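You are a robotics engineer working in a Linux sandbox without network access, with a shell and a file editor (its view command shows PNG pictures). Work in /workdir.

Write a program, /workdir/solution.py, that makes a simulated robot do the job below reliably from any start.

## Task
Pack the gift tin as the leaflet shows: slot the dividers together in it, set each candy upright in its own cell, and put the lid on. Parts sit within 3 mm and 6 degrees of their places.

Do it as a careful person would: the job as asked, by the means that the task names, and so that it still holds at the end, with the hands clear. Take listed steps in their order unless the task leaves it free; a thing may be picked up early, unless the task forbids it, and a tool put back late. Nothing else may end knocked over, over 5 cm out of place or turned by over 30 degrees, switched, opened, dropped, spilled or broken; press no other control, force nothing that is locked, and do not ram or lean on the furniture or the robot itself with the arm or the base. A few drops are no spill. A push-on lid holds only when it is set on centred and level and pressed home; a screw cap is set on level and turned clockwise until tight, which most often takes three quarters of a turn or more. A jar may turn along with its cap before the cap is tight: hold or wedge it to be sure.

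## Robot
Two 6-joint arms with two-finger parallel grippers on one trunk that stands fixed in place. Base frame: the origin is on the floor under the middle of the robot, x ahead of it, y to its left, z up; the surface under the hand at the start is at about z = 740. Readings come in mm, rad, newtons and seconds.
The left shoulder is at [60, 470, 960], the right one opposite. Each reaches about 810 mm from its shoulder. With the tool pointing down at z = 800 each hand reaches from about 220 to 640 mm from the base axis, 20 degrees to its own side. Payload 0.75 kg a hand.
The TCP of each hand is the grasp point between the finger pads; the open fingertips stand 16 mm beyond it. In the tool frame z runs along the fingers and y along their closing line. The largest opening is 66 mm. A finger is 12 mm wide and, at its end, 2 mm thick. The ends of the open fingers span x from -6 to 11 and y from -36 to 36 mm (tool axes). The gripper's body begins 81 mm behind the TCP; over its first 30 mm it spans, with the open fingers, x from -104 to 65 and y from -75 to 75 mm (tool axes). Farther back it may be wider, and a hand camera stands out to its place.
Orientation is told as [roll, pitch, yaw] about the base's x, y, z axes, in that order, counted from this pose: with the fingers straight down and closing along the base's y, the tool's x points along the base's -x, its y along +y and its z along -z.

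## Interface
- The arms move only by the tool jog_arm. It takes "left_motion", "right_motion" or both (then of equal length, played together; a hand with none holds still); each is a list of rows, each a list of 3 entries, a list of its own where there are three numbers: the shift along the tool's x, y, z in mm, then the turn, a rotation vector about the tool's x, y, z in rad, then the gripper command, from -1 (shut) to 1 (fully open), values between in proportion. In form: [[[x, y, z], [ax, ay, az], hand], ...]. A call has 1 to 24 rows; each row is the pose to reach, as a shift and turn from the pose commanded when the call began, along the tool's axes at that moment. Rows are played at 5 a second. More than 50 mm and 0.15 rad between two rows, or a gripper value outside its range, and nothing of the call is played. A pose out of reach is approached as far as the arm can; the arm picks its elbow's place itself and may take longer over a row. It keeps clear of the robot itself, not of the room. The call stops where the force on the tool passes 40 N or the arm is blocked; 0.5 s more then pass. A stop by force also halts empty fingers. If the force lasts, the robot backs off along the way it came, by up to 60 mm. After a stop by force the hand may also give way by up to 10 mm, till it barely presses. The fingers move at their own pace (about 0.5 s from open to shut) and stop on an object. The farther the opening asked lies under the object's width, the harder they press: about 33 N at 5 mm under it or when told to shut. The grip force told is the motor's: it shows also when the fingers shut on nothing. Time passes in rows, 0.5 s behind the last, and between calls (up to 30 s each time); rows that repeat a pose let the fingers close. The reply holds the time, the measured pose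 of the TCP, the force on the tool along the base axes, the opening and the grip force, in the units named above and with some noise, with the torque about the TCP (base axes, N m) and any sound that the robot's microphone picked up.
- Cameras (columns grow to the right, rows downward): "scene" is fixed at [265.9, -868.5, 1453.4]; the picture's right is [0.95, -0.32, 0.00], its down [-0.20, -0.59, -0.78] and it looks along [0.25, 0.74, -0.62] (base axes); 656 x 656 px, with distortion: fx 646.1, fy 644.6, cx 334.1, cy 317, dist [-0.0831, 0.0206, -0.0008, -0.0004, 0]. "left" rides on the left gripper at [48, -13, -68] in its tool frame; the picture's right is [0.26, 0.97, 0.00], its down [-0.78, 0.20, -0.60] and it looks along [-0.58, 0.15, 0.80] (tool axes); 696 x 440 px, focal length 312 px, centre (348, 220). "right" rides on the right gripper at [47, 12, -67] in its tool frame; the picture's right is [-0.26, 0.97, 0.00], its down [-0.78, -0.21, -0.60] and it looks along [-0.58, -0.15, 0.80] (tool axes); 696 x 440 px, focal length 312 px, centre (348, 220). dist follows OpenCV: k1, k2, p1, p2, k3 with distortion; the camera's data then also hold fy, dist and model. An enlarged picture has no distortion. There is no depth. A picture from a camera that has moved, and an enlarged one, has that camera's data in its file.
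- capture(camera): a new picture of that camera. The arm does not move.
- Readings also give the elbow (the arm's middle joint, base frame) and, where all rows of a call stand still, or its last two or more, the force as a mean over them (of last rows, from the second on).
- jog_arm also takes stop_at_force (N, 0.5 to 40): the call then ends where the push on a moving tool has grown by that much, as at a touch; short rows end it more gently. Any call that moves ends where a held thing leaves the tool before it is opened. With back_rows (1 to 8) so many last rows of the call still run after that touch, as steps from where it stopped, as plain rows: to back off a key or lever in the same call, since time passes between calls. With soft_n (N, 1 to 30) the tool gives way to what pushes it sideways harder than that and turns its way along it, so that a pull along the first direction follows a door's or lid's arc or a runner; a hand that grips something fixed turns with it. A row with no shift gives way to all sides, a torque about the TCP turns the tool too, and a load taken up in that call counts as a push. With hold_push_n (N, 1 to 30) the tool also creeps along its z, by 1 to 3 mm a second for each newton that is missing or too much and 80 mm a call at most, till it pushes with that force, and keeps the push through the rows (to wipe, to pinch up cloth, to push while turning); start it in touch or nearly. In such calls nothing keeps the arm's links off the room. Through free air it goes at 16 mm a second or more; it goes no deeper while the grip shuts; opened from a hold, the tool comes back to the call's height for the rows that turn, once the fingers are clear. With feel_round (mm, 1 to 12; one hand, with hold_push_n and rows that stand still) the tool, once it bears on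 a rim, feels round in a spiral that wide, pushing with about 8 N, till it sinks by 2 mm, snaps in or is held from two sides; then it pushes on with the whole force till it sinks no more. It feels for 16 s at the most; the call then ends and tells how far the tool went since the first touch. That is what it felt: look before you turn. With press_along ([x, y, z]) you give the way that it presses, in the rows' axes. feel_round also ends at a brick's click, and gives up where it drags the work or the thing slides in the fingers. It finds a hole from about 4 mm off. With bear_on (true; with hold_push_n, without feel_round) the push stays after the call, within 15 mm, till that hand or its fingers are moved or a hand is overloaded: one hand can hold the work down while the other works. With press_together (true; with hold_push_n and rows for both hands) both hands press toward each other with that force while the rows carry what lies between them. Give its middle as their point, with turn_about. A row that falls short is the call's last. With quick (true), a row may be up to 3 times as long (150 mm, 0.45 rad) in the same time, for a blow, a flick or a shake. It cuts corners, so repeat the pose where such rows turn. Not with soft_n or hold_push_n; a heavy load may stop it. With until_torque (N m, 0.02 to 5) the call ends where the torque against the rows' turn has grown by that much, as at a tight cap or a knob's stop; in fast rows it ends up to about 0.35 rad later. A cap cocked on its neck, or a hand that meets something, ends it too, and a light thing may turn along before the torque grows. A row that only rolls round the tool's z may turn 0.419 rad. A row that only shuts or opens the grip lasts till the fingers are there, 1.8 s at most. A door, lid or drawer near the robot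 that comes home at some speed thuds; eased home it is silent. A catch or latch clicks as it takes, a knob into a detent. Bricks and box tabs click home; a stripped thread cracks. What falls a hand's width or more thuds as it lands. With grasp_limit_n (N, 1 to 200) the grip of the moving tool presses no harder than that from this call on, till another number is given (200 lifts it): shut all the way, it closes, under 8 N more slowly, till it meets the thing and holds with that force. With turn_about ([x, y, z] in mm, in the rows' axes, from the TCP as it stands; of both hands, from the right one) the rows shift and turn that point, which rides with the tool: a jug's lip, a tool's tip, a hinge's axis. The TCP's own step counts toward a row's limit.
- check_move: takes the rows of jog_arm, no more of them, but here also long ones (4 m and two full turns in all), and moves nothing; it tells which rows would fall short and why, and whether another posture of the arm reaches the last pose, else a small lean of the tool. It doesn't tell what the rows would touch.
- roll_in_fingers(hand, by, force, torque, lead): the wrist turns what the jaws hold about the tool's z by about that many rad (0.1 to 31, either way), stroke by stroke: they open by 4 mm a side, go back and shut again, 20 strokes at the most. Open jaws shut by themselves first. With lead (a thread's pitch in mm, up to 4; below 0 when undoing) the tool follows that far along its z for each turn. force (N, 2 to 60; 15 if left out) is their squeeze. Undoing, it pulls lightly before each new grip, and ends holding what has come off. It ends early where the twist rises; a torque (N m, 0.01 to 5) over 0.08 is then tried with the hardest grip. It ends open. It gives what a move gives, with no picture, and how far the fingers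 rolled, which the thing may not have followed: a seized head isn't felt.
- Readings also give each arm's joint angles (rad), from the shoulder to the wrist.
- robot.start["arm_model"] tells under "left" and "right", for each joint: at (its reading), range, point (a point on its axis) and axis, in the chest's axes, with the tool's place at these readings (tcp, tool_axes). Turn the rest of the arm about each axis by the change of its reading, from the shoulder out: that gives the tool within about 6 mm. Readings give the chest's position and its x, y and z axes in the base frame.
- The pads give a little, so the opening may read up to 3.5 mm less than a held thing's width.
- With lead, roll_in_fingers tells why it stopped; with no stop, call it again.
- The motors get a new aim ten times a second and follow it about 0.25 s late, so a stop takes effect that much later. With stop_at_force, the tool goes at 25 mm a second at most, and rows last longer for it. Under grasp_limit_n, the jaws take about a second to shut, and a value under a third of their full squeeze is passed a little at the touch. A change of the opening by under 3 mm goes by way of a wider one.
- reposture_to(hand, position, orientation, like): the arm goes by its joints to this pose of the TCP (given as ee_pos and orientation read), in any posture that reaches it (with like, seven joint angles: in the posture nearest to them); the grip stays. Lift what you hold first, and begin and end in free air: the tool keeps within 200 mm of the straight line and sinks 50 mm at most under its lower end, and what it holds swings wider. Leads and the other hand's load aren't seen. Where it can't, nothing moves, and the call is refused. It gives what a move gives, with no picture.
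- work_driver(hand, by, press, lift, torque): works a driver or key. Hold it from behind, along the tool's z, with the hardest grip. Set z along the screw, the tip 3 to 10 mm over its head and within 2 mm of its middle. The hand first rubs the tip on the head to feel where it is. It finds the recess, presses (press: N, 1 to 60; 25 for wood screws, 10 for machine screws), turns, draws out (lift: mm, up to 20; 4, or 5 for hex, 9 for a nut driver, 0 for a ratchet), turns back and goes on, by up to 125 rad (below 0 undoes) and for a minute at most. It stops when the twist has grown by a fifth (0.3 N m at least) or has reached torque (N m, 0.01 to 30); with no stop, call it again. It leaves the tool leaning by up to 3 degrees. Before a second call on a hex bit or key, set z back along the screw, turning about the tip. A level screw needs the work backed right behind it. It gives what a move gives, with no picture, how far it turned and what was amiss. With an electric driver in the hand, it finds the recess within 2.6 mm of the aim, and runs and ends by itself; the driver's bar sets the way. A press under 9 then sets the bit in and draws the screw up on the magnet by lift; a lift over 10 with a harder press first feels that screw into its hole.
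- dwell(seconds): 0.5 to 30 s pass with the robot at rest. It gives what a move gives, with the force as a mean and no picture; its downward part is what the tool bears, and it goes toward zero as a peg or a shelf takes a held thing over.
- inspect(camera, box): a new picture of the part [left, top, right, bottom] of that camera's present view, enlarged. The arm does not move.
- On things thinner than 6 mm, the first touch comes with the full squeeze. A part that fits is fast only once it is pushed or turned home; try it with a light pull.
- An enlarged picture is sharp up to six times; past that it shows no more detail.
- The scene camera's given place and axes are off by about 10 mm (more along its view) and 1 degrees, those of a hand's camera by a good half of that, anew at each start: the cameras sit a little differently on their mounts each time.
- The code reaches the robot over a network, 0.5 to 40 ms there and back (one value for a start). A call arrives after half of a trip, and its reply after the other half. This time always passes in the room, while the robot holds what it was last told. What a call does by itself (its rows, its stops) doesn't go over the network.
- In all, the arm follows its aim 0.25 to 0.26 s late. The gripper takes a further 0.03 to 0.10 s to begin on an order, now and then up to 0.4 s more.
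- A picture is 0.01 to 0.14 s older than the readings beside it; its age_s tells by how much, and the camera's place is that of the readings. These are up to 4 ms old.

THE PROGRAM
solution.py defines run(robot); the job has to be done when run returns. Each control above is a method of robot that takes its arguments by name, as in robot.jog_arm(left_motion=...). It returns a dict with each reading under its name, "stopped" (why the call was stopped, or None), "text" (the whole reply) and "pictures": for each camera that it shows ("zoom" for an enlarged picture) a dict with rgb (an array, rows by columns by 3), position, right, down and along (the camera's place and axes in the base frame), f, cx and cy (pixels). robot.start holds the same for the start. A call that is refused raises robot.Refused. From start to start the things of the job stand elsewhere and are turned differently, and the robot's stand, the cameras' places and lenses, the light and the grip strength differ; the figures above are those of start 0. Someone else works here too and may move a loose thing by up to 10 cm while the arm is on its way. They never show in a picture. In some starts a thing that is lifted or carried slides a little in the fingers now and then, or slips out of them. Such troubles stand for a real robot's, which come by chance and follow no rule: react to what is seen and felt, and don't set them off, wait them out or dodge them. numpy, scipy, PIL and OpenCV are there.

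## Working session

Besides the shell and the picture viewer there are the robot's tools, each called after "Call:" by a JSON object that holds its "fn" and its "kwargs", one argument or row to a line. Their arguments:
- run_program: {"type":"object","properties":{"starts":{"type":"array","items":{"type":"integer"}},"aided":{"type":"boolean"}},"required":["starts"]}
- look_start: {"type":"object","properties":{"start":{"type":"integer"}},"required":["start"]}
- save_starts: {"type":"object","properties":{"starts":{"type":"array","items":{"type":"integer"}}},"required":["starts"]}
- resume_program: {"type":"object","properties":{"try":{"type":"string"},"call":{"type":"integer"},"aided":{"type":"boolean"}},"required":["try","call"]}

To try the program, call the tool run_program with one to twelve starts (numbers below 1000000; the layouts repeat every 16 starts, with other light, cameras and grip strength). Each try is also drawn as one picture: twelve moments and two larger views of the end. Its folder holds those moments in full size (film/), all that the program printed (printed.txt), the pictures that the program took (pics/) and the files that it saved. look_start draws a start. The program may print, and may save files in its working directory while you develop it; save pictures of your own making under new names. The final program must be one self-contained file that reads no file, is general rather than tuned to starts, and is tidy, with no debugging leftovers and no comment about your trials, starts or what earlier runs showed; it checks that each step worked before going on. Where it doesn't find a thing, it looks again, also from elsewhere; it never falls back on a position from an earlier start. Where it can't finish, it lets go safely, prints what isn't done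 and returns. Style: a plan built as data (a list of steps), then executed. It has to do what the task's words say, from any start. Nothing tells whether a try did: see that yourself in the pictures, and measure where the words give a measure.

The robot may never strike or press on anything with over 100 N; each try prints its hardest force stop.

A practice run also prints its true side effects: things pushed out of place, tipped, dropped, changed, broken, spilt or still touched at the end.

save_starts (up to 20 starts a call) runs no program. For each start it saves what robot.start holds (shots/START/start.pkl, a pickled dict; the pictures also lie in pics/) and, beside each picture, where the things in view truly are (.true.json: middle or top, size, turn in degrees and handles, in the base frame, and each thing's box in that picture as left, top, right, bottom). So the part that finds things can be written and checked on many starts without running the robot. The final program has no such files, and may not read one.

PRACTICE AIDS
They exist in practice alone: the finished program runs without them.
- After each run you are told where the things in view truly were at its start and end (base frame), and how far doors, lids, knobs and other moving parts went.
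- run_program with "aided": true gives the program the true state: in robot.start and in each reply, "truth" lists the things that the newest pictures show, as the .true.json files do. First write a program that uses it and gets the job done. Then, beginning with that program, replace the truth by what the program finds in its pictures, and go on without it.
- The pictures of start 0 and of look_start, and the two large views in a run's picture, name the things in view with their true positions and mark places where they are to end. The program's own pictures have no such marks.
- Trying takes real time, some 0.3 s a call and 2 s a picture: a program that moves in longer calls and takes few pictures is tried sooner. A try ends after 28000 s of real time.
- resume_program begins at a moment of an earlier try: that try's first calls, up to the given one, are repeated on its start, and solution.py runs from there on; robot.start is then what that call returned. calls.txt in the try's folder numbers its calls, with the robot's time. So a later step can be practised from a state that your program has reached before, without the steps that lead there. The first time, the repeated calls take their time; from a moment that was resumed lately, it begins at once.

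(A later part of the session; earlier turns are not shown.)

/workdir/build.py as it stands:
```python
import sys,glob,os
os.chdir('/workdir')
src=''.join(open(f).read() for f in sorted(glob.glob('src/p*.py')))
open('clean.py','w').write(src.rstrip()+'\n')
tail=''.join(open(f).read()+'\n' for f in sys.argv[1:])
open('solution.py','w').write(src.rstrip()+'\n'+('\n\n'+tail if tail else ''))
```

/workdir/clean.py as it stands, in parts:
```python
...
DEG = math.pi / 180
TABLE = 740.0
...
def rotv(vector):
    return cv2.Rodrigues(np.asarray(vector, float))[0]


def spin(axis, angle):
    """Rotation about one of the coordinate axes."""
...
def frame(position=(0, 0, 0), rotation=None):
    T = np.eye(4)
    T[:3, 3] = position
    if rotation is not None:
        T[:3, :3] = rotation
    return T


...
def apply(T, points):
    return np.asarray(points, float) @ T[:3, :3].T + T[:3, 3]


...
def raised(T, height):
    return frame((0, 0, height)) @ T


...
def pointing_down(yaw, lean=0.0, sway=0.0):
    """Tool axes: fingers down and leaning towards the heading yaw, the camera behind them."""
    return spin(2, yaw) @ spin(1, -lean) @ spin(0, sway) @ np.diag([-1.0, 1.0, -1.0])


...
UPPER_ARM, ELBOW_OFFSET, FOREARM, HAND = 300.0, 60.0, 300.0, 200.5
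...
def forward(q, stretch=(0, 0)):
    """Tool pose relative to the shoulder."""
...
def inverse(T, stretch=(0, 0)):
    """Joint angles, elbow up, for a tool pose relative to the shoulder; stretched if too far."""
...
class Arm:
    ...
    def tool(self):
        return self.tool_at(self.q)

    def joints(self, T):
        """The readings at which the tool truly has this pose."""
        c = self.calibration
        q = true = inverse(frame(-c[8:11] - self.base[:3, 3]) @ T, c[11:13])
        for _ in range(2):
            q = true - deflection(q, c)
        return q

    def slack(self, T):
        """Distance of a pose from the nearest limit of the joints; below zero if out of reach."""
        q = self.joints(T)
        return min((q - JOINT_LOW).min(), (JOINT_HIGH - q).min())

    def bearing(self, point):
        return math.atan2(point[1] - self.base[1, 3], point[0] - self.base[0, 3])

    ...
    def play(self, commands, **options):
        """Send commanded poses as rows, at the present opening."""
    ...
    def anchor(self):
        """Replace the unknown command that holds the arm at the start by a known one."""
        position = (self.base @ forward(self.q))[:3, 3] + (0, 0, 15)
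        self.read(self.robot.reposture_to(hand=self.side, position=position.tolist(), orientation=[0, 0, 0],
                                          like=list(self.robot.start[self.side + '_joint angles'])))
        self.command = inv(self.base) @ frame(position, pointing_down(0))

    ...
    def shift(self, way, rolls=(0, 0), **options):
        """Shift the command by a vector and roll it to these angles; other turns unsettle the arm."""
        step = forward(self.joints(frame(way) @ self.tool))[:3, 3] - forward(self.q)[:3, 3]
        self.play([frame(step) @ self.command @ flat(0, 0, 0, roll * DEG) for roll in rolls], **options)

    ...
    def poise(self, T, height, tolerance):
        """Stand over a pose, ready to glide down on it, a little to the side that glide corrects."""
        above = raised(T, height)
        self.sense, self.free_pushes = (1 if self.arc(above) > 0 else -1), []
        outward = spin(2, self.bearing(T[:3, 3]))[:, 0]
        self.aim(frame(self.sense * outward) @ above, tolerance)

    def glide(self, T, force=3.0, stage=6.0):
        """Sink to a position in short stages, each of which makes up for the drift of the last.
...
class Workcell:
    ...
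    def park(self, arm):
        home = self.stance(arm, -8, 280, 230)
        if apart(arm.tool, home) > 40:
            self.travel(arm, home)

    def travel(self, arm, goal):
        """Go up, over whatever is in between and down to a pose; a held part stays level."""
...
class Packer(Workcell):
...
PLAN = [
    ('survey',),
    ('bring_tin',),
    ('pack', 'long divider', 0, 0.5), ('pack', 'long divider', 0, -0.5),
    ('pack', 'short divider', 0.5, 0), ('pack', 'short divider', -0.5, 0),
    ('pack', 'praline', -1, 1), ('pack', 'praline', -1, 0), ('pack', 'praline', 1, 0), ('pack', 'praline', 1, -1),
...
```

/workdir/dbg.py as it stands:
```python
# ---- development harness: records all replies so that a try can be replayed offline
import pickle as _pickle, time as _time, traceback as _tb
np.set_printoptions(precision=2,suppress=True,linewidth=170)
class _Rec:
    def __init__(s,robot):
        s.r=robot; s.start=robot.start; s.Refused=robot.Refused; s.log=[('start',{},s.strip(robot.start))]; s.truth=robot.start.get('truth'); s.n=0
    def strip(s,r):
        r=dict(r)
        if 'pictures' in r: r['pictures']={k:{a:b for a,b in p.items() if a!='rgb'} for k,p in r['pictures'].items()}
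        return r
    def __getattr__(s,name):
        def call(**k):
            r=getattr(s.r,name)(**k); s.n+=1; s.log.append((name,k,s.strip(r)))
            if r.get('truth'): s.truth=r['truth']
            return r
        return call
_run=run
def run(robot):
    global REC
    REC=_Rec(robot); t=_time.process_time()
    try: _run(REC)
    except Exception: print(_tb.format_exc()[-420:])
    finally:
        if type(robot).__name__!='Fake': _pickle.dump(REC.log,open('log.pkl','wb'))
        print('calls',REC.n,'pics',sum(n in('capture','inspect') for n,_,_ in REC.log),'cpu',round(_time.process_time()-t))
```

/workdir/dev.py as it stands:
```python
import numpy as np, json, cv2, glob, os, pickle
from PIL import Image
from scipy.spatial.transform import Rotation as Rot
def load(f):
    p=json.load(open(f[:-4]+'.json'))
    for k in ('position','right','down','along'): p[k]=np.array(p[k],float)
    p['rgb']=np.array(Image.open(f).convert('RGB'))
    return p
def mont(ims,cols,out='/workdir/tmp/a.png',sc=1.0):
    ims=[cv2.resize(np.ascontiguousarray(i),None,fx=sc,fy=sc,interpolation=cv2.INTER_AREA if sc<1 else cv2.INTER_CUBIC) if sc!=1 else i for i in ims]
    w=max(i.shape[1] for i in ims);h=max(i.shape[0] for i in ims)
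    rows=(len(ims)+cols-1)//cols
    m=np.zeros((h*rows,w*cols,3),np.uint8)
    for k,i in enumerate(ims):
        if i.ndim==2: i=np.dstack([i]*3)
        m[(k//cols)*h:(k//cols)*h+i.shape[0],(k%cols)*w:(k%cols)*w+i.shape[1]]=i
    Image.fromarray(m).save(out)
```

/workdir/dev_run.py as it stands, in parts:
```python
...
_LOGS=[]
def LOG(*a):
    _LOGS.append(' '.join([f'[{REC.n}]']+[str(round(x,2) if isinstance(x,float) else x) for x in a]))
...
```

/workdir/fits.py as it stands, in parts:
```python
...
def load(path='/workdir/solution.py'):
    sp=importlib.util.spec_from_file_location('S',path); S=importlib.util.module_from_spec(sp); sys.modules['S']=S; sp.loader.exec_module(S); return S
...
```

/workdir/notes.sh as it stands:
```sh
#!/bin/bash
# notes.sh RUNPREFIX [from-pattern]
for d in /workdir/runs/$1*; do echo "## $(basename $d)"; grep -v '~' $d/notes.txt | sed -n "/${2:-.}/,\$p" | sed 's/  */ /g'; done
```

```bash
cd /workdir; for s in 0 2 13; do echo "## $s"; grep -v '~' runs/028_start$s/notes.txt | sed -n '/== close/,$p' | sed 's/  */ /g' | cut -c1-520; done; ./notes.sh 028_start9 '== heights' | cut -c1-200
```

```text
## 0
[159] == close
[163] fit tin 124 0.62 [-1.33 -1.18 -0.56 -0.31 -0.09 -0.26]
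[163] transfer left lid [638. 188.] -> [350.18 -43.98] lean 30 [-0.91 0.79 1.28 -0.54 0.89 1.29]
[165] fit lid 126 0.73 [-0.97 -6.34 0.26 0.16 -0.03 1.17]
[175] gripped lid 24.9 [ 1.78 -0.88 0.88 -0.05 0.39 -0.19] [-0.06 0.27 0.14]
[176] width 24.9 ([627.0, 202.0, 777.0], -89.0, 1)([345.0, -33.0, 761.0], -175.0, 0)
[178] fit heldlid 40 0.55 [ 0.36 -0.31 0.18 -0.43 -0.56 -0.45]
[179] lid poised 4 0 [ 5.67 0.01 28.65 0.2 -0.26 0.06] 0.0 ([351.0, -31.0, 819.0], -175.0, 0)([345.0, -33.0, 761.0], -175.0, 0) 
[183] lid touch [ 3.76 -0.89 11.23 0.17 -0.17 0.34] 3.5 ([350.0, -32.0, 801.0], -175.0, 0)([345.0, -33.0, 761.0], -175.0, 0) 
[185] lid press [ 3.78 -1.35 10.45 -0.03 -0.1 0.41] 3.5 ([350.0, -32.0, 801.0], -175.0, 0)([345.0, -33.0, 761.0], -175.0, 0) 
[186] lid press [ 4.24 -1.84 7.42 -0.12 -0.06 0.71] 4.2 ([350.0, -33.0, 798.0], -175.0, 2)([345.0, -33.0, 761.0], -175.0, 0) 
[187] lid press [ 4.44 -2.33 4.39 -0.27 -0.05 0.99] 5.8 ([350.0, -33.0, 795.0], -175.0, 4)([345.0, -33.0, 761.0], -175.0, 0) 
[188] lid press [ 4.57 -2.79 4.32 -0.41 -0.12 0.94] 9.1 ([350.0, -33.0, 795.0], -175.0, 4)([345.0, -33.0, 761.0], -175.0, 0) 
[189] lid press [ 5.05 -4.16 4.28 -0.75 -0.27 0.86] 12.3 ([350.0, -34.0, 795.0], -175.0, 4)([346.0, -34.0, 761.0], -175.0, 0) 
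[190] lid press [ 5.72 -5.22 4.25 -1.1 -0.46 0.98] 15.9 ([351.0, -35.0, 795.0], -175.0, 4)([346.0, -35.0, 761.0], -175.0, 0) 
[192] lid pulled [ 4.47 -3.51 7.9 -0.46 -0.2 0.69] -5.1 ([350.0, -33.0, 800.0], -175.0, 4)([346.0, -34.0, 761.0], -175.0, 0) 
[198] fit tin 102 0.54 [-2.3 0.57 1.43 -0.03 0.1 -0.2 ]
[198] TROUBLE the tin is not where it was
[208] TRUE
## 2
[133] == close
[138] fit tin 160 0.86 [ 0.96 0.8 -0.84 0.34 0.49 -0.08]
[138] transfer left lid [606. 180.] -> [358.3 -29.25] lean 20 [-0.92 0.83 1.15 -0.36 0.97 1.24]
[141] fit lid 91 0.58 [ 0.9 -3.58 0.05 0.03 0.01 -0.73]
[151] gripped lid 24.7 [ 0.23 0.63 -0.66 0.02 0.1 0.08] [ 0.42 -0.16 0.39]
[152] width 24.7 ([606.0, 185.0, 777.0], -89.0, 1)([362.0, -27.0, 761.0], 8.0, 0)
[155] fit heldlid 48 0.54 [ 0.54 -0.33 0.74 -0.91 0.64 -0.15]
[156] lid poised 3 0.5 [ 3.48 -1.35 29.25 0.07 -0.27 0.37] 0.0 ([365.0, -27.0, 821.0], -172.0, 1)([362.0, -27.0, 761.0], 8.0, 0) 
[160] lid touch [ 2.42 -0.95 9.7 -0.14 -0.11 0.56] 5.0 ([364.0, -27.0, 801.0], -172.0, 1)([362.0, -27.0, 761.0], 8.0, 0) 
[162] clock: 316.1
left_ee_pos: [368.4, -32.6, 807.8]
left_orientation: [0.105, -0.369, -1.99]
left_wrist_force: [-3.3, 1.7, 0.6]
left_mean force: [-0.43, 1.04, 8.74]
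left_wrist_torque: [-0.19, -0.38, 0.11]
left_gripper_width: 24.7
left_grasp_force: 32.8
left_joint angles: [0.932, 0.829, 0.0, 1.175, 0.342, 0.887, -1.222]
left_elbow: [214.4, 261.6, 1118.0]
right_ee_pos: [338.3, -505.1, 972.3]
right_orientation: [0.058, -0.03, -0.26]
right_wrist_force: [1.2, 0.0, 0.1]
right_mean force: [0.92, -0.1, 0.0]
[162] lid felt [ 6.98 -7.9 -2.03 -2.13 -2.69 1.71] -0.6 ([369.0, -32.0, 790.0], -171.0, 0)([368.0, -31.0, 761.0], 9.0, 0) clock: 316.1
left_ee_pos: [368.4, -32.6, 807.8]
left_orientation: [0.105, -0.369, -1.99]
left_wrist_force: [-3.3, 1.7, 0.6]
left_mean force: [-0.43, 1.04, 8.74]
left_wrist_torque: [-0.19, -0.38, 0.11]
left_gripper_width: 24.7
left_grasp_force: 32.8
left_joint angles: [0.932, 0.829, 0.0, 1.175, 0.342
[164] lid pulled [ 9.99 -11.24 17.2 -3. -3.54 1.73] -5.2 ([372.0, -34.0, 809.0], -171.0, 1)([369.0, -33.0, 761.0], 9.0, 0) 
[170] fit tin 138 0.91 [-7.63 5.4 -1.14 0.47 0.25 1.19]
[174] fit heldlid 42 0.45 [-0.43 -0.07 -0.34 0.05 1.82 -0.44]
[177] lid poised 0 0 [ 0.37 -0.44 31.02 0.33 -0.05 -0.19] 0.0 ([370.0, -30.0, 822.0], -171.0, 4)([369.0, -33.0, 761.0], 9.0, 0) 
[185] lid touch [ 0.53 -1.62 3.04 -0.9 0.16 -0.04] 5.4 ([371.0, -31.0, 795.0], -171.0, 3)([369.0, -31.0, 761.0], 9.0, 0) 
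[187] clock: 356.3
left_ee_pos: [371.8, -35.1, 806.7]
left_orientation: [0.046, -0.398, -1.997]
left_wrist_force: [3.2, -4.3, 6.4]
left_mean force: [-1.28, 1.34, 8.83]
left_wrist_torque: [0.3, 0.49, -0.28]
left_gripper_width: 24.7
left_grasp_force: 32.7
left_joint angles: [0.909, 0.88, 0.0, 1.084, 0.396, 0.983, -1.269]
left_elbow: [224.9, 259.2, 1106.4]
right_ee_pos: [337.3, -506.2, 968.3]
right_orientation: [0.054, -0.016, -0.257]
right_wrist_force: [0.2, -0.5, 0.0]
right_mean force: [2.23, -0.5, -0.
[187] lid felt [-0.52 -5.17 -2.53 -1.71 0.68 -1.05] 5.5 ([371.0, -34.0, 790.0], -171.0, 0)([371.0, -34.0, 761.0], 9.0, 0) clock: 356.3
left_ee_pos: [371.8, -35.1, 806.7]
left_orientation: [0.046, -0.398, -1.997]
left_wrist_force: [3.2, -4.3, 6.4]
left_mean force: [-1.28, 1.34, 8.83]
left_wrist_torque: [0.3, 0.49, -0.28]
left_gripper_width: 24.7
left_grasp_force: 32.7
left_joint angles: [0.909, 0.88, 0.0, 1.084, 0.396, 
[189] lid pulled [ 1.69 -8.82 17.25 -2.71 -0.13 -0.83] -4.8 ([374.0, -37.0, 809.0], -171.0, 1)([373.0, -36.0, 761.0], 9.0, 0) 
[195] fit tin 135 0.91 [-3.77 3.44 -1.45 0.49 0.14 0.11]
[198] put lid [ 29.69 162.86 72.97 -1.79 -1.52 0.22] -0.9
[201] end ([369.0, 145.0, 779.0], -171.0, 4)([373.0, -36.0, 761.0], 9.0, 0)
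[203] TRUE
## 13
[136] == close
[141] fit tin 174 0.93 [ 0.69 -0.26 -0.5 -0.05 -0.16 0.03]
[141] transfer left lid [662. 304.] -> [359.58 0.28] lean 25 [-1.12 0.7 1.43 0.5 0.81 -1.11]
[143] fit lid 83 0.56 [ 2.93 -3.77 0.11 0.11 -0.03 -0.94]
[154] gripped lid 25.0 [ 0. -0.77 -0.15 -0.04 0.23 -0.22] [-0.75 0.2 0.31]
[155] width 25.0 ([652.0, 314.0, 777.0], 59.0, 1)([353.0, 5.0, 761.0], -106.0, 0)
[157] fit heldlid 28 0.49 [-0.1 -0.12 0.8 -0.03 -0.06 -0.39]
[158] lid poised 0 2.5 [-0.1 -1.16 29.46 0.18 -0.05 2.67] 0.0 ([352.0, 5.0, 821.0], 76.0, 0)([353.0, 5.0, 761.0], -106.0, 0) 
[162] lid touch [-0.75 -0.46 8.88 0.11 -0.04 2.55] 5.3 ([351.0, 4.0, 801.0], 76.0, 0)([353.0, 5.0, 761.0], -106.0, 0) 
[164] lid press [-1.85 -1.69 9.14 -0.28 0.17 2.35] 9.1 ([352.0, 3.0, 801.0], 76.0, 0)([353.0, 5.0, 761.0], -106.0, 0) 
[165] lid press [-2.98 -3.1 9.1 -0.57 0.38 2.15] 12.4 ([353.0, 2.0, 801.0], 76.0, 0)([353.0, 5.0, 761.0], -106.0, 0) 
[166] lid press [-3.84 -5.06 8.74 -1.07 0.55 1.97] 13.4 ([354.0, 0.0, 800.0], 76.0, 1)([353.0, 5.0, 761.0], -106.0, 0) 
[167] lid press [-2.72 -6.29 3. -0.93 0.75 2.51] 13.1 ([355.0, 1.0, 795.0], 76.0, 4)([350.0, 3.0, 761.0], -105.0, 0) 
[168] lid press [-2.72 -6.56 2.98 -1.04 0.7 2.54] 15.9 ([355.0, 1.0, 795.0], 76.0, 4)([350.0, 3.0, 761.0], -105.0, 0) 
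[169] lid press [-3.23 -7.57 2.93 -1.32 0.91 2.45] 18.9 ([356.0, 1.0, 795.0], 76.0, 4)([351.0, 2.0, 761.0], -105.0, 0) 
[171] lid pulled [-3.45 -5.7 9.49 -0.94 0.91 2.43] -5.5 ([355.0, 1.0, 802.0], 76.0, 4)([350.0, 3.0, 761.0], -104.0, 0) 
[177] fit tin 134 0.96 [-1.63 1.38 -1.24 -0.18 0.43 1.45]
[181] fit heldlid 11 0.19 [ 0.03 0. -0.32 0.2 0.02 0.33]
[182] lid poised 0 1.2 [-1.02 -0.69 30.09 0.05 0.03 1.33] 0.0 ([349.0, 4.0, 822.0], 76.0, 5)([350.0, 3.0, 761.0], -104.0, 0) 
[190] lid touch [-0.32 -0.29 -1.92 -0.11 0.3 1. ] 3.9 ([350.0, 4.0, 790.0], 76.0, 0)([350.0, 4.0, 761.0], -104.0, 0) 
[192] lid press [-0.46 -1.05 -1.91 -0.28 0.3 0.89] 7.3 ([350.0, 4.0, 790.0], 76.0, 0)([350.0, 4.0, 761.0], -104.0, 0) 
[193] lid press [-0.92 -1.93 -1.71 -0.55 0.36 0.87] 10.4 ([351.0, 3.0, 790.0], 76.0, 0)([350.0, 4.0, 761.0], -104.0, 0) 
[194] lid press [-1.49 -2.91 -1.69 -0.77 0.47 0.82] 14.4 ([351.0, 3.0, 790.0], 76.0, 0)([351.0, 3.0, 761.0], -104.0, 0) 
[195] lid press [-2.25 -3.96 -1.88 -1.04 0.58 0.77] 17.8 ([352.0, 2.0, 790.0], 76.0, 0)([352.0, 2.0, 761.0], -104.0, 0) 
[196] lid press [-3.62 -5.73 -1.92 -1.42 0.95 0.72] 19.0 ([353.0, 0.0, 790.0], 76.0, 0)([353.0, 1.0, 761.0], -104.0, 0) 
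[197] lid press [-4.87 -6.95 -1.97 -1.8 1.22 0.6 ] 21.9 ([354.0, -1.0, 790.0], 76.0, 0)([353.0, -1.0, 761.0], -104.0, 0) 
[199] lid pulled [-4.64 -6.68 4.26 -1.65 1.11 0.75] -5.5 ([354.0, 0.0, 797.0], 76.0, 0)([354.0, -1.0, 761.0], -104.0, 0) 
[205] fit tin 132 0.96 [-3.69 -3.95 -1.14 -0.12 0.33 0.55]
[209] fit heldlid 24 0.41 [ 0.22 -0.06 -0.31 -0.52 -0.31 -0.05]
[210] lid poised 0 0 [ 0.51 -0.95 28.93 0.1 -0.08 0.07] 0.0 ([353.0, 1.0, 821.0], 76.0, 2)([354.0, 0.0, 761.0], -104.0, 0) 
[216] lid touch [-0.92 -0.05 -1.19 -0.03 0.3 0.2 ] 5.6 ([352.0, -1.0, 791.0], 76.0, 1)([353.0, 0.0, 761.0], -104.0, 0) 
[218] lid press [-1.89 -1.32 -2.15 -0.29 0.67 0.38] 6.6 ([353.0, -2.0, 790.0], 76.0, 0)([353.0, -1.0, 761.0], -104.0, 0) 
[219] lid press [-2.18 -1.89 -2.25 -0.45 0.67 0.38] 11.4 ([353.0, -2.0, 790.0], 76.0, 0)([353.0, -2.0, 761.0], -104.0, 0) 
[220] lid press [-3.38 -3.57 -2.32 -0.95 0.84 0.14] 16.5 ([354.0, -4.0, 790.0], 76.0, 0)([354.0, -3.0, 761.0], -104.0, 0) 
[221] lid press [-4.06 -4.61 -2.19 -1.23 0.96 -0.02] 18.1 ([355.0, -5.0, 790.0], 76.0, 0)([355.0, -4.0, 761.0], -104.0, 0) 
[222] lid press [-4.87 -5.76 -2.04 -1.5 1.17 -0.11] 20.0 ([356.0, -6.0, 790.0], 76.0, 0)([356.0, -5.0, 761.0], -104.0, 0) 
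[223] lid press [-5.8 -6.74 -2.21 -1.77 1.34 -0.19] 21.6 ([356.0, -7.0, 790.0], 76.0, 0)([356.0, -6.0, 761.0], -104.0, 0) 
[225] lid pulled [-3.98 -5.1 3.25 -1.52 0.87 -0.15] -5.5 ([356.0, -4.0, 796.0], 76.0, 1)([356.0, -5.0, 761.0], -104.0, 0) 
[231] fit tin 129 0.95 [-3.98 -2.81 -1.01 -0.07 0.29 -0.08]
[234] put lid [162.6 43.92 62.79 -0.6 0.77 0.47] -2.5
[237] end ([333.0, 181.0, 790.0], 82.0, 9)([356.0, -5.0, 761.0], -104.0, 0)
[239] TRUE
## 028_start9
[158] == heights
[160] kind praline
[160] fit praline 60 1.0 [-1.02 -1.1 0. -0. 0. -0.28]
[168] tips praline 26.64 21.9
[171] tips praline 23.1 28.5
[174] tips praline 21.22 30.4
[177] tips praline 19.22 32.7
[180] tips praline 17.18 32.8
[183] tips praline 14.89 33.1
[185] tips praline 14.37 33.2
[189] tips praline 10.39 33.2
[191] == pack praline -1 1
[191] transfer right praline [ 421.79 -295.27] -> [404.99 -58.45] lean -20 [ 1. 1.04 0.88 -0.36 1.44 -0.98]
[193] kind praline
[193] fit praline 60 1.0 [ 0.31 -0.02 -0. 0. 0. -0.43]
[202] gripped praline 32.3 [-0.88 0.2 -0.85 0.13 0.28 0.28] [-0.23 0.47 0.43]
[206] fit tin 115 0.94 [ 0.95 -1.32 -0.63 0.28 0.31 0.06]
[208] fit held 58 0.97 [ 0.49 -0.65 0. 0. 0. -0.06]
[209] fit tin 43 0.6 [ 0.43 0.78 -0.5 0.1 0.05 0.23]
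[209] TROUBLE the tin is not where it was
[222] fit tin 109 0.92 [ 0.57 -1.54 -0.62 0.27 0.28 0.06]
[224] fit held 59 0.98 [ 0.03 -0.04 0. -0. 0. -0.25]
[225] fit tin 43 0.66 [ 0.55 0.87 -0.4 0.08 0.05 0.11]
[225] hover [ 0.44 0.77 -0.19 -0.19 -0.23 0.11]
[263] put praline [ 1.07 1.41 0.1 -0. -0.18 -0.43] -1.1
[266] fit tin 63 0.86 [-0.1 -0.04 -0.81 0.19 0.11 0.13]
[266] kind praline
[266] fit praline 60 1.0 [-0.18 0.54 -0. -0. -0. -1.13]
[266] TRUE pral[-1 1](1.5 1.7 z18 y-1 t0)
[266] sits praline [ 0.89 1.96 -0. -0.08 -0.05 -1.56]
[266] == pack praline 1 -1
[266] transfer right praline [ 348.78 -345.43] -> [318.12 75.83] lean -20 [1.04 0.99 0.98 0.28 1.03 1.95]
[268] kind praline
[268] fit praline 60 1.0 [-1.64 -1.37 0. -0. -0. -0.46]
[278] gripped praline 32.5 [ 1.04 0.44 0.91 0.01 -0.04 0.55] [-1.2 0.46 0.75]
[282] fit tin 112 0.96 [-1.17 2.26 -0.45 -0.24 -0.82 -0.39]
[284] fit held 57 0.95 [-0.37 0.65 0. -0. -0. -0.06]
[285] fit tin 62 0.93 [-0.62 0.05 -0.26 -0.1 -0.04 0.1 ]
[285] hover [-0.48 0.15 -0.73 0.14 0.77 0.1 ]
[323] put praline [ 0.53 1.42 -1.15 0.32 0.32 -0.58] 0.7
[326] fit tin 67 0.85 [ 2.08 0.3 -0.09 -0.27 -0.16 0.61]
[326] kind praline
[326] fit praline 60 1.0 [-0.75 -1.46 -0. -0. -0. -0.84]
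[326] TRUE pral[-1 1](0.2 2.4 z18 y-1 t0) pral[ 1 -1](-0.0 0.7 z18 y-1 t0)
[326] sits praline [-0.23 -0.03 -0. 0.1 0.04 -1.42]
[326] == pack chocolate 1 1
[326] transfer right chocolate [ 382.35 -218.95] -> [290.34 -30.22] lean -20 [1.04 0.99 0.98 0.08 1.52 0.33]
[328] kind chocolate
[328] fit chocolate 56 0.93 [ 0.94 -1.54 -0. 0. -0. 0.12]
[338] gripped chocolate 32.3 [-0.37 -1.09 0.59 0.2 -0.32 0.4 ] [0.23 0.06 0.29]
[341] fit tin 78 0.85 [-0.58 -2.41 -2.43 0.13 0.36 0.08]
[343] fit held 59 0.98 [ 0.16 0.24 0. -0. 0. 3.65]
[344] fit tin 39 0.71 [ 0.72 -0.12 -0.44 0.02 -0.14 0.08]
[344] hover [-0.6 0.03 2.41 0.11 0.5 0.08]
[368] put chocolate [-0.66 -0.35 0. -0.06 -0.19 -0.38] 6.1
[372] fit tin 59 0.84 [ 0.07 2.29 -0.96 0.24 -0.27 0.14]
[372] kind chocolate
[372] fit chocolate 58 0.97 [-1.15 0.48 -0. -0. 0. -1.94]
[372] TRUE choc[1 1](2.2 -0.0 z18 y0 t0)
[372] sits chocolate [-1.81 0.14 -0. 0.02 -0.14 -2.32]
[372] TRUE choc[1 1](2.2 -0.0 z18 y0 t0) pral[-1 1](0.7 1.3 z18 y-2 t0)
```

```bash
cd /workdir; ./notes.sh 028_start16 '== pack long' | cut -c1-150 | grep -v 'rim ends\|inside ends' | head -90; ./notes.sh 028_start18 '== pack long' | cut -c1-150 | grep 'transfer\|gate\|caught\|touch\|seen\|TRU\|TRO'; awk -F'[][]' '$2>=225 && $2<=263' runs/028_start9/notes.txt | grep '~' | sed 's/  */ /g'
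```

```text
## 028_start16
[154] == pack long divider 0 0.5
[154] transfer left long divider [436.77 115.65] -> [349.25 -14.86] lean -10 [-1.09 0.92 1.09 0.23 1.14 1.9 ]
[158] fit long divider 88 1.0 [ 1.9 1.41 0.73 -0. -0. 0.01]
[167] gripped long divider 1.0 [ 0.61 0.76 -0.49 0.09 -0.25 0.02] [0.05 0.04 0.21]
[172] fit tin 56 0.93 [ 0. -0.16 -1.04 0.24 0.01 -0.08]
[189] gate ends -2.5 -3.3 along 0.3 z 23.4 F -1.0
[189] TROUBLE the divider is off its slots
[192] fit tin 56 0.92 [-0. 0.67 -1.24 0.23 -0.01 0.19]
[211] gate ends 0.3 -0.4 along -0.4 z 23.8 F 0.0
[220] touch ends -0.3 -1.3 along -0.3 z 4.7 F 6.4
[222] home ends 0.0 -0.6 along -0.5 z 4.7 F 7.8
[223] fit tin 35 0.9 [-0. 0.39 -0.8 0.09 -0.05 -0.04]
[223] seen ends 0.5 -0.3 along -0.5 z 4.3 F 7.8
[223] put long divider [-0.48 0.1 1.34 -0.02 0.04 0.25] 7.8
[227] fit tin 74 0.84 [-0.11 0.06 -1.53 0.19 -0.07 0.01]
[227] fit long divider 55 0.82 [ 0.48 0.16 -0. -0.09 0.05 -0.1 ]
[227] TRUE long[0 1](1.3 -0.7 z13 y0 t0)
[227] sits long divider [-0. 0.26 -0. -0. 0. 0.15]
[227] == pack long divider 0 -0.5
[227] transfer left long divider [403.22 188.48] -> [352.75 -67.12] lean -20 [-1.18 1.11 0.73 0.4 1.27 1.78]
[231] fit long divider 83 0.94 [-2.57 1.96 0.17 0. -0. -0.2 ]
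[241] gripped long divider 0.7 [ 0.44 0.64 0.36 -0.08 -0.42 -0.01] [-0.19 -0.34 0.12]
[246] fit tin 80 0.83 [ 1.49 -0.56 -1.6 0.12 -0.53 -0.06]
[265] gate ends 0.1 -1.5 along -0.3 z 21.9 F 0.4
[266] caught ends -0.0 -1.3 along -0.4 z 21.6 F 2.5
[267] wiggled ends -1.6 -3.6 along 1.3 z 15.0 F -0.5
[273] touch ends -0.6 -2.5 along 1.3 z 6.8 F 7.2
[273] TROUBLE the divider does not go in
[276] fit tin 79 0.76 [-3.49 0.61 -1.84 0.12 -0.56 0.35]
[294] gate ends -0.5 -1.0 along -0.5 z 23.9 F 0.7
[302] touch ends 0.3 -0.4 along 0.8 z 7.1 F 6.5
[302] TROUBLE the divider does not go in
[305] fit tin 77 0.77 [-3.54 -0.21 -1.64 0.05 -0.48 0.03]
[321] gate ends -0.2 -1.1 along 0.6 z 21.9 F -0.5
[321] TROUBLE the divider is off its slots
[324] fit tin 81 0.79 [-2.67 -0.49 -1.74 0.11 -0.54 -0.17]
[342] gate ends -1.7 -2.1 along -0.5 z 24.0 F 0.5
[343] caught ends -2.3 -2.5 along -0.4 z 23.4 F 3.1
[344] wiggled ends -1.3 -2.4 along -0.5 z 23.0 F 1.4
[347] touch ends -1.7 -2.5 along -0.6 z 14.3 F 6.6
[347] TROUBLE the divider does not go in
[350] fit tin 85 0.85 [-2.88 1.15 -2.31 -0.04 -0.93 0.51]
[366] gate ends 1.0 -0.0 along -1.1 z 24.7 F -1.1
[366] TROUBLE the divider is off its slots
[369] fit tin 95 0.86 [-1.69 -1.05 -2. 0.05 -0.85 -0.03]
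[388] gate ends -3.8 -5.3 along -1.7 z 26.4 F 4.2
[388] TROUBLE the divider is off its slots
[391] fit tin 90 0.83 [-0.76 -0.61 -1.95 0.03 -0.83 -0.11]
[410] gate ends -0.1 -0.6 along -0.2 z 24.1 F -0.4
[421] touch ends 0.9 0.3 along -0.3 z 6.7 F 9.8
[421] TROUBLE the divider does not go in
[424] fit tin 88 0.89 [-2.65 -0.16 -2.32 -0.07 -0.76 -0.23]
[443] gate ends -2.1 -2.2 along -0.3 z 22.6 F 0.2
[443] TROUBLE the divider is off its slots
[446] fit tin 95 0.87 [-3.14 1.21 -2.28 0.03 -0.82 0.38]
[464] gate ends 0.4 -0.3 along -0.1 z 23.7 F -0.3
[468] caught ends 1.7 0.9 along 0.8 z 17.3 F 2.7
[469] wiggled ends 3.0 1.8 along 1.0 z 16.9 F 0.8
[477] touch ends 2.1 2.5 along 0.9 z 6.8 F 6.8
[477] TROUBLE the divider does not go in
[480] fit tin 94 0.85 [-3.31 -0.8 -2.07 0.06 -0.83 -0.45]
[499] gate ends -1.5 -1.8 along -0.6 z 21.8 F 0.9
[510] touch ends -0.7 -1.0 along 0.8 z 6.6 F 6.6
[510] TROUBLE the divider does not go in
[513] fit tin 71 0.64 [ 4.53 2.21 -1.32 -0.09 -0.02 0.04]
[536] gate ends 0.7 2.1 along -1.3 z 26.9 F 3.4
[536] TROUBLE the divider is off its slots
[539] fit tin 73 0.67 [ 0.78 0.68 -1.17 -0.04 0.1 0.57]
[558] gate ends -3.1 -1.6 along -0.4 z 26.0 F 6.5
[559] caught ends -2.7 -1.4 along -0.6 z 25.9 F 9.4
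[560] wiggled ends -2.4 -1.6 along -0.7 z 26.0 F 7.0
[561] touch ends -2.5 -1.3 along -0.8 z 25.9 F 11.1
[561] TROUBLE the divider does not go in
[562] TROUBLE! the long divider cannot be set down
[608] rack long divider 32 0.09
[608] rack short divider 295 0.82
[608] rack long divider 127 0.29
[608] rack short divider 291 0.65
[608] TROUBLE! no long divider is in sight
[608] TRUE long[0 1](0.8 0.4 z13 y0 t0)
[134] transfer left long divider [381.34 89.55] -> [356.39 -2.3 ] lean -5 [-1.04 0.92 1.07 0.08 1.09 1.96]
[172] gate ends -1.0 -0.0 along 0.2 z 23.0 F -0.4
[183] touch ends -0.8 -0.3 along -0.2 z 1.7 F 6.0
[185] seen ends 0.7 0.9 along -0.2 z 2.1 F 7.4
[189] TRUE long[0 1](0.6 -0.5 z13 y0 t0)
[189] transfer left long divider [373.33 169.42] -> [361.78 -53.87] lean -20 [-1.16 1.09 0.78 0.35 1.17 1.76]
[228] gate ends -0.6 0.8 along 0.2 z 23.9 F -0.6
[241] touch ends -0.6 0.3 along -0.2 z 2.2 F 6.7
[243] seen ends 0.7 1.2 along -0.4 z 1.5 F 8.2
[247] TRUE long[ 0 -1](0.2 -0.6 z13 y0 t0) long[0 1](0.6 -0.5 z13 y0 t0)
[247] transfer left short divider [377.9 129.39] -> [388.26 -23.57] lean -15 [-0.94 0.91 1.13 -0.17 0.85 -2.51]
[281] gate ends -0.4 -0.6 along -0.5 z 24.4 F 0.5
[293] touch ends 0.5 -0.2 along 0.0 z 2.4 F 6.0
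[295] seen ends 0.7 -0.1 along -0.0 z 1.8 F 7.2
[299] TRUE shor[1 0](-0.1 -0.1 z13 y91 t0)
[299] transfer left short divider [369.04 208.45] -> [330.34 -30.38] lean 5 [-1.06 0.93 1.07 -0.04 1.04 0.42]
[332] gate ends -0.6 -0.8 along -0.8 z 24.1 F -0.2
[343] touch ends 0.5 -0.0 along 0.6 z 3.9 F 7.6
[345] TROUBLE the tin is not where it was
[377] gate ends -0.4 -0.0 along -0.6 z 24.5 F 0.7
[386] touch ends -0.3 -0.2 along -0.4 z 3.9 F 6.2
[388] seen ends 0.3 0.3 along -0.2 z 4.1 F 7.1
[392] TRUE shor[-1 0](0.1 0.1 z13 y90 t0) shor[1 0](0.1 0.9 z13 y90 t0)
[392] TRUE shor[-1 0](0.1 0.1 z13 y90 t0) long[ 0 -1](0.3 0.4 z13 y0 t0) shor[1 0](0.1 0.9 z13 y90 t0) long[0 1](0.8 0.5 z13 y0 t0)
[226] ~aim [ 0.09 -0.35 0.24 0.06 -0.02 0.16] 
[226] ~glide [ -0.54 -1.12 -51.76 0.06 -0.02 0.16] 0.5
[227] ~glide [ -0.28 -0.67 -46.58 -0.05 -0.05 -0.18] 0.8
[228] ~glide [ 0.3 0.5 -39.96 0.1 -0.08 -0.19] 1.8
[229] ~glide [ 0.14 0.34 -33.58 0. -0.13 -0.2 ] 1.4
[230] ~glide [ -0.33 0.2 -28.25 0.06 0.02 -0.1 ] 1.1
[231] ~glide [ -0.19 0.44 -23.05 0.07 0.02 -0.06] 1.5
[232] ~glide [ -0.34 0.7 -15.26 0.12 -0.07 0.03] 1.0
[233] ~glide [ 0.2 1.44 -9.74 0.33 -0.2 0.08] 1.5
[234] ~glide [ 0.95 2.59 -2.51 0.7 -0.53 0.13] 1.6
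[235] ~glide [ 0.85 1.79 -2.12 0.54 -0.34 0.26] 0.3
[236] ~glide [ 1.58 2.32 0.29 0.66 -0.44 0.23] 2.6
[238] ~aim [-0.12 -0.67 1.01 0.04 -0.24 -0.16] 
[238] ~glide [ -0.75 -1.44 -50.99 0.04 -0.24 -0.16] 0.5
[239] ~glide [ -1. -1.2 -46.01 -0.11 -0.18 -0.26] 1.5
[240] ~glide [ -0.53 0.26 -40.28 0.05 -0.23 -0.11] 1.5
[241] ~glide [ -0.48 0.11 -34.01 -0.1 -0.18 -0.04] 0.7
[242] ~glide [ -0.65 0.06 -27.81 -0.09 -0.18 0. ] 1.8
[243] ~glide [ -0.6 0.12 -21.68 0.02 -0.13 0.04] 1.0
[244] ~glide [ 0.06 0.87 -15.71 -0.09 -0.14 0.3 ] 1.3
[245] ~glide [ 0.19 1.12 -10.58 0.03 -0.13 0.24] 1.7
[246] ~glide [ 0.31 1.24 -6.29 0.09 -0.22 0.42] 2.0
[247] ~glide [ 0.33 1.18 -3.59 0.04 -0.13 0.4 ] 1.6
[248] ~glide [ 0.76 1.49 -0.89 0.1 -0.22 0.45] 1.3
[249] ~glide [ 1.48 1.12 0.44 0.2 -0.17 0.35] 3.4
[251] ~aim [ 0.12 1.08 4.77 0.4 -0.3 0.18] 
[252] ~aim [ 0.38 -1.09 -3.03 -0.37 0.06 0.06] 
[252] ~glide [ -0.25 -1.86 -55.03 -0.37 0.06 0.06] 1.7
[253] ~glide [ -0.71 -1.61 -49.34 -0.42 0.05 -0.12] 1.3
[254] ~glide [ 0.07 -0.46 -42.94 -0.37 -0.04 -0.07] 1.7
[255] ~glide [ 0.23 0.21 -36.94 -0.41 0.06 0. ] 2.1
[256] ~glide [ 0.59 1.06 -29.01 -0.08 -0.19 0.13] 1.3
[257] ~glide [ -0.4 0.6 -24.64 -0.35 -0.03 0.18] 1.5
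[258] ~glide [ 0.36 1.46 -17.1 -0.02 -0.16 0.32] 1.1
[259] ~glide [ -0.13 0.8 -13.02 -0.23 0.02 0.42] 0.6
[260] ~glide [ 0.84 1.96 -6.09 0.09 -0.22 0.43] 2.1
[261] ~glide [ 1.15 1.57 -4.19 0.1 -0.22 0.44] 1.8
[262] ~glide [ 1.06 1.39 -1.71 -0.05 -0.18 0.42] 1.1
[263] ~glide [ 1.27 1.1 -0.11 -0.05 -0.18 0.43] 0.6
```

```bash
cd /workdir; python - <<'EOF'
import pickle
L=pickle.load(open('runs/028_start2/log.pkl','rb'))
for c in (162,187): print(L[c][2]['text'][-520:].split('chest axes')[-1]); print({k:v for k,v in L[c][2].items() if 'left' not in k and 'right' not in k and k not in('text','truth')})
EOF
python fits.py 028_start2 141,155 028_start13 143,157 028_start0 165,163
```

```text
: [[1.0, 0.0, 0.0], [0.0, 1.0, 0.0], [0.0, 0.0, 1.0]]
stopped in row 3 (left hand): it sank and bears again, or is held from two sides; the commanded pose is now the measured one
{'stopped': 'stopped in row 3 (left hand): it sank and bears again, or is held from two sides; the commanded pose is now the measured one', 'clock': 316.1, 'chest position': [0.1, -0.1, 960.1], 'chest axes': [[1.0, 0.0, 0.0], [0.0, 1.0, 0.0], [0.0, 0.0, 1.0]], 'pictures': {}}
: [[1.0, 0.0, 0.0001], [0.0, 1.0, -0.0001], [-0.0001, 0.0001, 1.0]]
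stopped in row 3 (left hand): it sank and bears again, or is held from two sides; the commanded pose is now the measured one
{'stopped': 'stopped in row 3 (left hand): it sank and bears again, or is held from two sides; the commanded pose is now the measured one', 'clock': 356.3, 'chest position': [-0.0, -0.1, 960.1], 'chest axes': [[1.0, 0.0, 0.0001], [0.0, 1.0, -0.0001], [-0.0001, 0.0001, 1.0]], 'pictures': {}}
141 91 0.58
155 48 0.54
143 83 0.56
157 28 0.49
165 126 0.73
163 124 0.62
```

View /workdir/tmp/a.png

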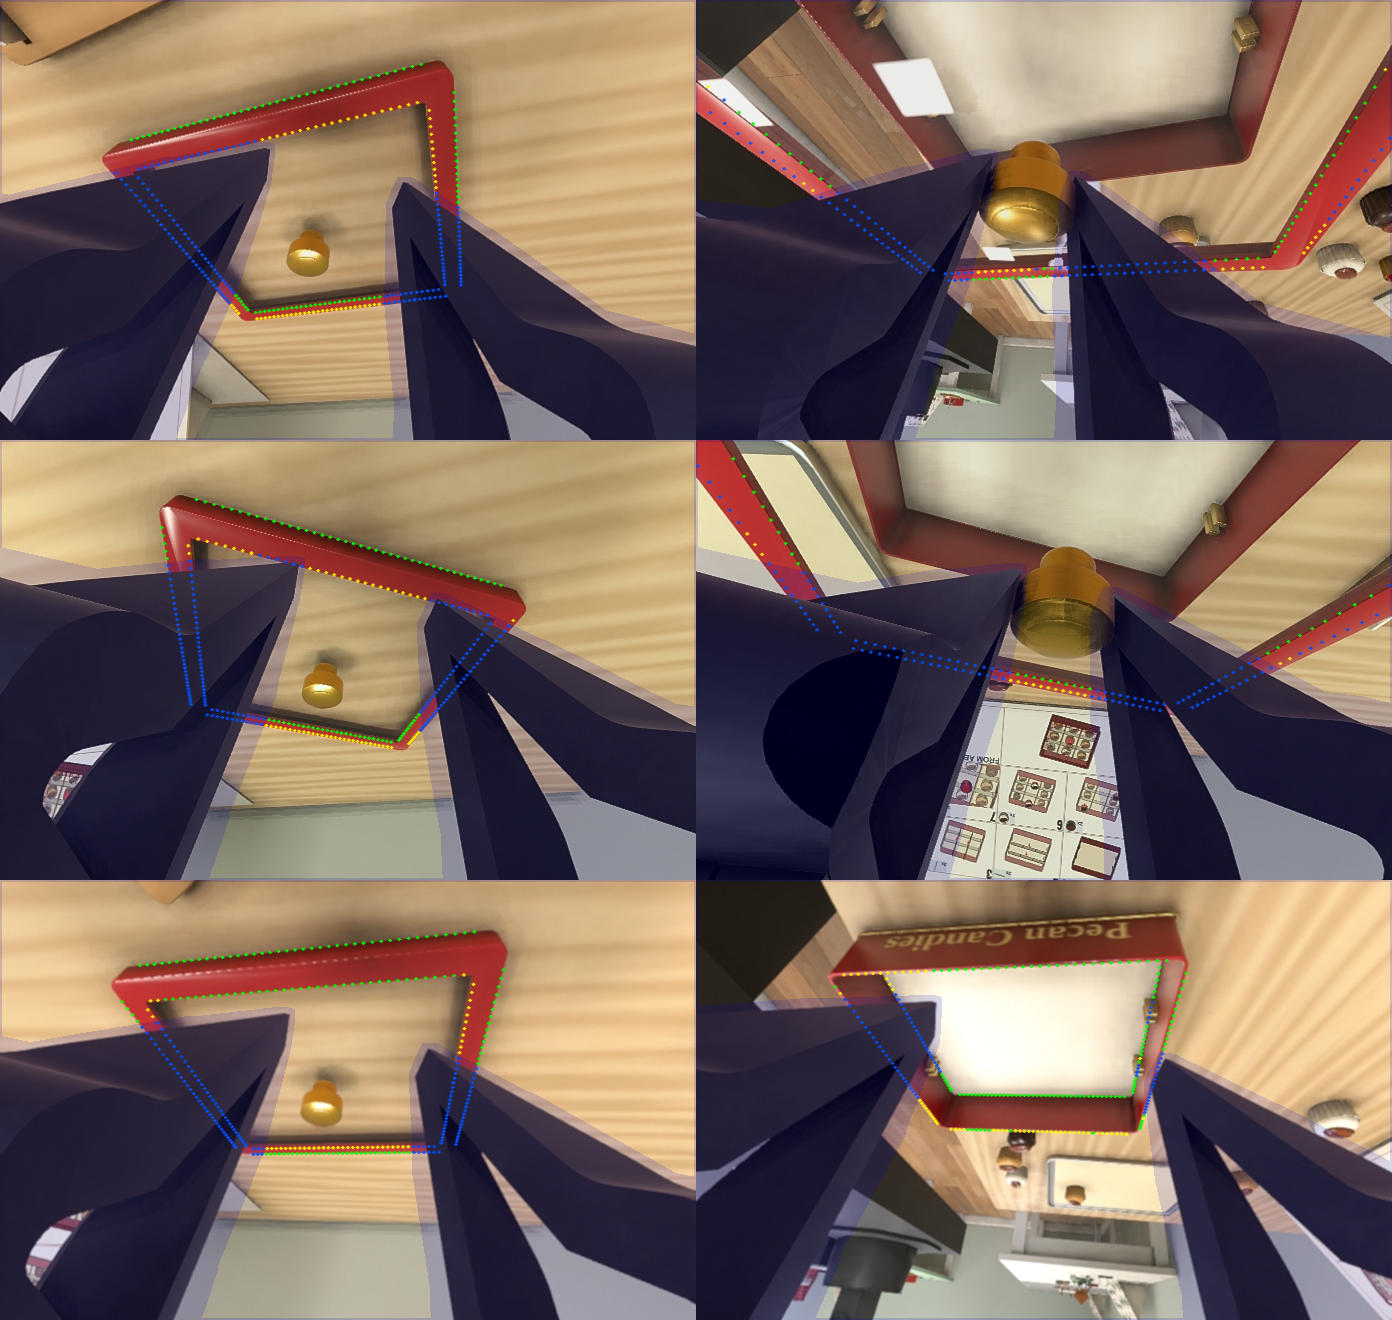

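```bash
cd /workdir; cat > tmp/x2.py <<'EOF'
def trimtest(P):
    arm=P.right; arm.anchor(); P.left.anchor(); P.park(P.left)
    for n,(xy,head,lean) in enumerate([((400,40),235,-20),((350,0),140,0),((330,-40),100,20)]):
        T=frame((*xy,TABLE+95),pointing_down(head*DEG,lean*DEG))
        if arm.slack(T)<0.03: T=frame((*xy,TABLE+95),pointing_down(55*DEG,10*DEG))
        P.travel(arm,raised(T,30)); LOG('posture',arm.joints(T))
        axes=spin(2,arm.bearing(T[:3,3]))
        for V in (0,1,2):
            arm.poise(T,16,0.7*DEG); arm.glide(T)
            if V==2:
                qc=inverse(arm.command); qc[1]-=0.008; arm.play([forward(qc)]*2)
            for off in ((1.5,1),(-1,-0.5)):
                goal=T[:3,3]+axes@(*off,0); out=[]
                for it in range(5):
                    e=(goal-arm.tool[:3,3])@axes; out.append('(%.1f %.1f %.1f)'%tuple(e))
                    if it==4: break
                    q0,c0=arm.q.copy(),inverse(arm.command)
                    if V==0: arm.shift(axes@(0.8*e[0],0.8*e[1],0))
                    else:
                        W=apply(arm.command,(0,0,-HAND)); R=rotv(-axes[:,1]*0.8*e[0]/HAND)
                        C=frame(W+axes[:,1]*0.8*e[1],R)@frame(-W)@arm.command
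                        arm.play([C,C])
                    _LOGS.append('~ cmd %s got %s'%(np.round((inverse(arm.command)-c0)*1000,1),np.round((arm.q-q0)*1000,1)))
                LOG('V',V,off,*out)
Packer.trimtest=trimtest; PLAN=[('trimtest',)]
save_state=lambda *a:None
EOF
python build.py dev_run.py tmp/x2.py dbg.py
```

```text
(no output)
```

Call:
{"fn": "run_program", "kwargs": {
  "starts": [16,9]
}}

```text
start 16: the program ran to its end; ended at 143 s after 134 calls; force stops 0; side effects: none; picture: runs/029_start16/film.png
truly, at the start (base frame, mm): gift tin middle [433.0, -62.0, 761.0], turned -175.0 degrees; short divider middle [373.0, 235.0, 756.0], turned 26.0 degrees; long divider middle [391.0, 199.0, 756.0], turned 26.0 degrees; short divider middle [409.0, 163.0, 756.0], turned 26.0 degrees; long divider middle [427.0, 127.0, 756.0], turned 26.0 degrees; pecan praline middle [280.0, -129.0, 755.0], turned 19.0 degrees; divinity candy middle [620.0, -111.0, 755.0], turned 171.0 degrees; pecan chocolate middle [330.0, -190.0, 755.0], turned 9.0 degrees; pecan praline middle [623.0, -277.0, 755.0], turned 93.0 degrees; foil truffle middle [613.0, -176.0, 755.0], turned 64.0 degrees; pecan praline middle [405.0, -375.0, 759.0], turned -55.0 degrees; pecan chocolate middle [668.0, -411.0, 755.0], turned 76.0 degrees; divinity candy middle [313.0, -318.0, 755.0], turned -92.0 degrees; pecan praline middle [696.0, -480.0, 755.0], turned 6.0 degrees; window lid middle [630.0, 202.0, 759.0], turned -90.0 degrees; candy tray middle [475.0, -370.0, 744.0], turned -90.0 degrees
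truly, at the end (base frame, mm): gift tin middle [433.0, -62.0, 761.0], turned -175.0 degrees; short divider middle [373.0, 235.0, 756.0], turned 26.0 degrees; long divider middle [391.0, 199.0, 756.0], turned 26.0 degrees; short divider middle [409.0, 163.0, 756.0], turned 26.0 degrees; long divider middle [427.0, 127.0, 756.0], turned 26.0 degrees; pecan praline middle [280.0, -129.0, 755.0], turned 19.0 degrees; divinity candy middle [620.0, -111.0, 755.0], turned 171.0 degrees; pecan chocolate middle [330.0, -190.0, 755.0], turned 9.0 degrees; pecan praline middle [623.0, -277.0, 755.0], turned 93.0 degrees; foil truffle middle [613.0, -176.0, 755.0], turned 64.0 degrees; pecan praline middle [405.0, -375.0, 759.0], turned -55.0 degrees; pecan chocolate middle [668.0, -411.0, 755.0], turned 76.0 degrees; divinity candy middle [313.0, -318.0, 755.0], turned -92.0 degrees; pecan praline middle [696.0, -480.0, 755.0], turned 6.0 degrees; window lid middle [630.0, 202.0, 759.0], turned -90.0 degrees; sign post middle [433.0, 552.0, 788.0], turned -90.0 degrees
calls 134 pics 0 cpu 0

start 9: the program ran to its end; ended at 143 s after 135 calls; force stops 0; side effects: none; picture: runs/029_start9/film.png
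truly, at the start (base frame, mm): gift tin middle [478.0, -34.0, 761.0], turned -15.0 degrees; short divider middle [401.0, 264.0, 756.0], turned -6.0 degrees; long divider middle [396.0, 224.0, 756.0], turned -6.0 degrees; short divider middle [392.0, 184.0, 756.0], turned -6.0 degrees; long divider middle [388.0, 145.0, 756.0], turned -6.0 degrees; pecan praline middle [295.0, -105.0, 755.0], turned -149.0 degrees; divinity candy middle [311.0, 48.0, 755.0], turned 87.0 degrees; pecan chocolate middle [376.0, -227.0, 759.0], turned 126.0 degrees; pecan praline middle [415.0, -301.0, 759.0], turned 59.0 degrees; foil truffle middle [610.0, -256.0, 755.0], turned 159.0 degrees; pecan praline middle [656.0, -330.0, 755.0], turned -85.0 degrees; pecan chocolate middle [643.0, 44.0, 755.0], turned -66.0 degrees; divinity candy middle [504.0, -342.0, 759.0], turned -29.0 degrees; pecan praline middle [342.0, -352.0, 759.0], turned -52.0 degrees; window lid middle [627.0, 243.0, 759.0], turned 170.0 degrees; candy tray middle [414.0, -305.0, 744.0], turned -106.0 degrees
truly, at the end (base frame, mm): gift tin middle [478.0, -34.0, 761.0], turned -15.0 degrees; short divider middle [401.0, 264.0, 756.0], turned -6.0 degrees; long divider middle [396.0, 224.0, 756.0], turned -6.0 degrees; short divider middle [392.0, 184.0, 756.0], turned -6.0 degrees; long divider middle [388.0, 145.0, 756.0], turned -6.0 degrees; pecan praline middle [295.0, -105.0, 755.0], turned -149.0 degrees; divinity candy middle [311.0, 48.0, 755.0], turned 87.0 degrees; pecan chocolate middle [376.0, -227.0, 759.0], turned 126.0 degrees; pecan praline middle [415.0, -301.0, 759.0], turned 59.0 degrees; foil truffle middle [610.0, -256.0, 755.0], turned 159.0 degrees; pecan praline middle [656.0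, -330.0, 755.0], turned -85.0 degrees; pecan chocolate middle [643.0, 44.0, 755.0], turned -66.0 degrees; divinity candy middle [504.0, -342.0, 759.0], turned -29.0 degrees; pecan praline middle [342.0, -352.0, 759.0], turned -52.0 degrees; window lid middle [627.0, 243.0, 759.0], turned 170.0 degrees; blue flavor card middle [431.0, 588.0, 766.0], turned -90.0 degrees
calls 135 pics 0 cpu 0
```

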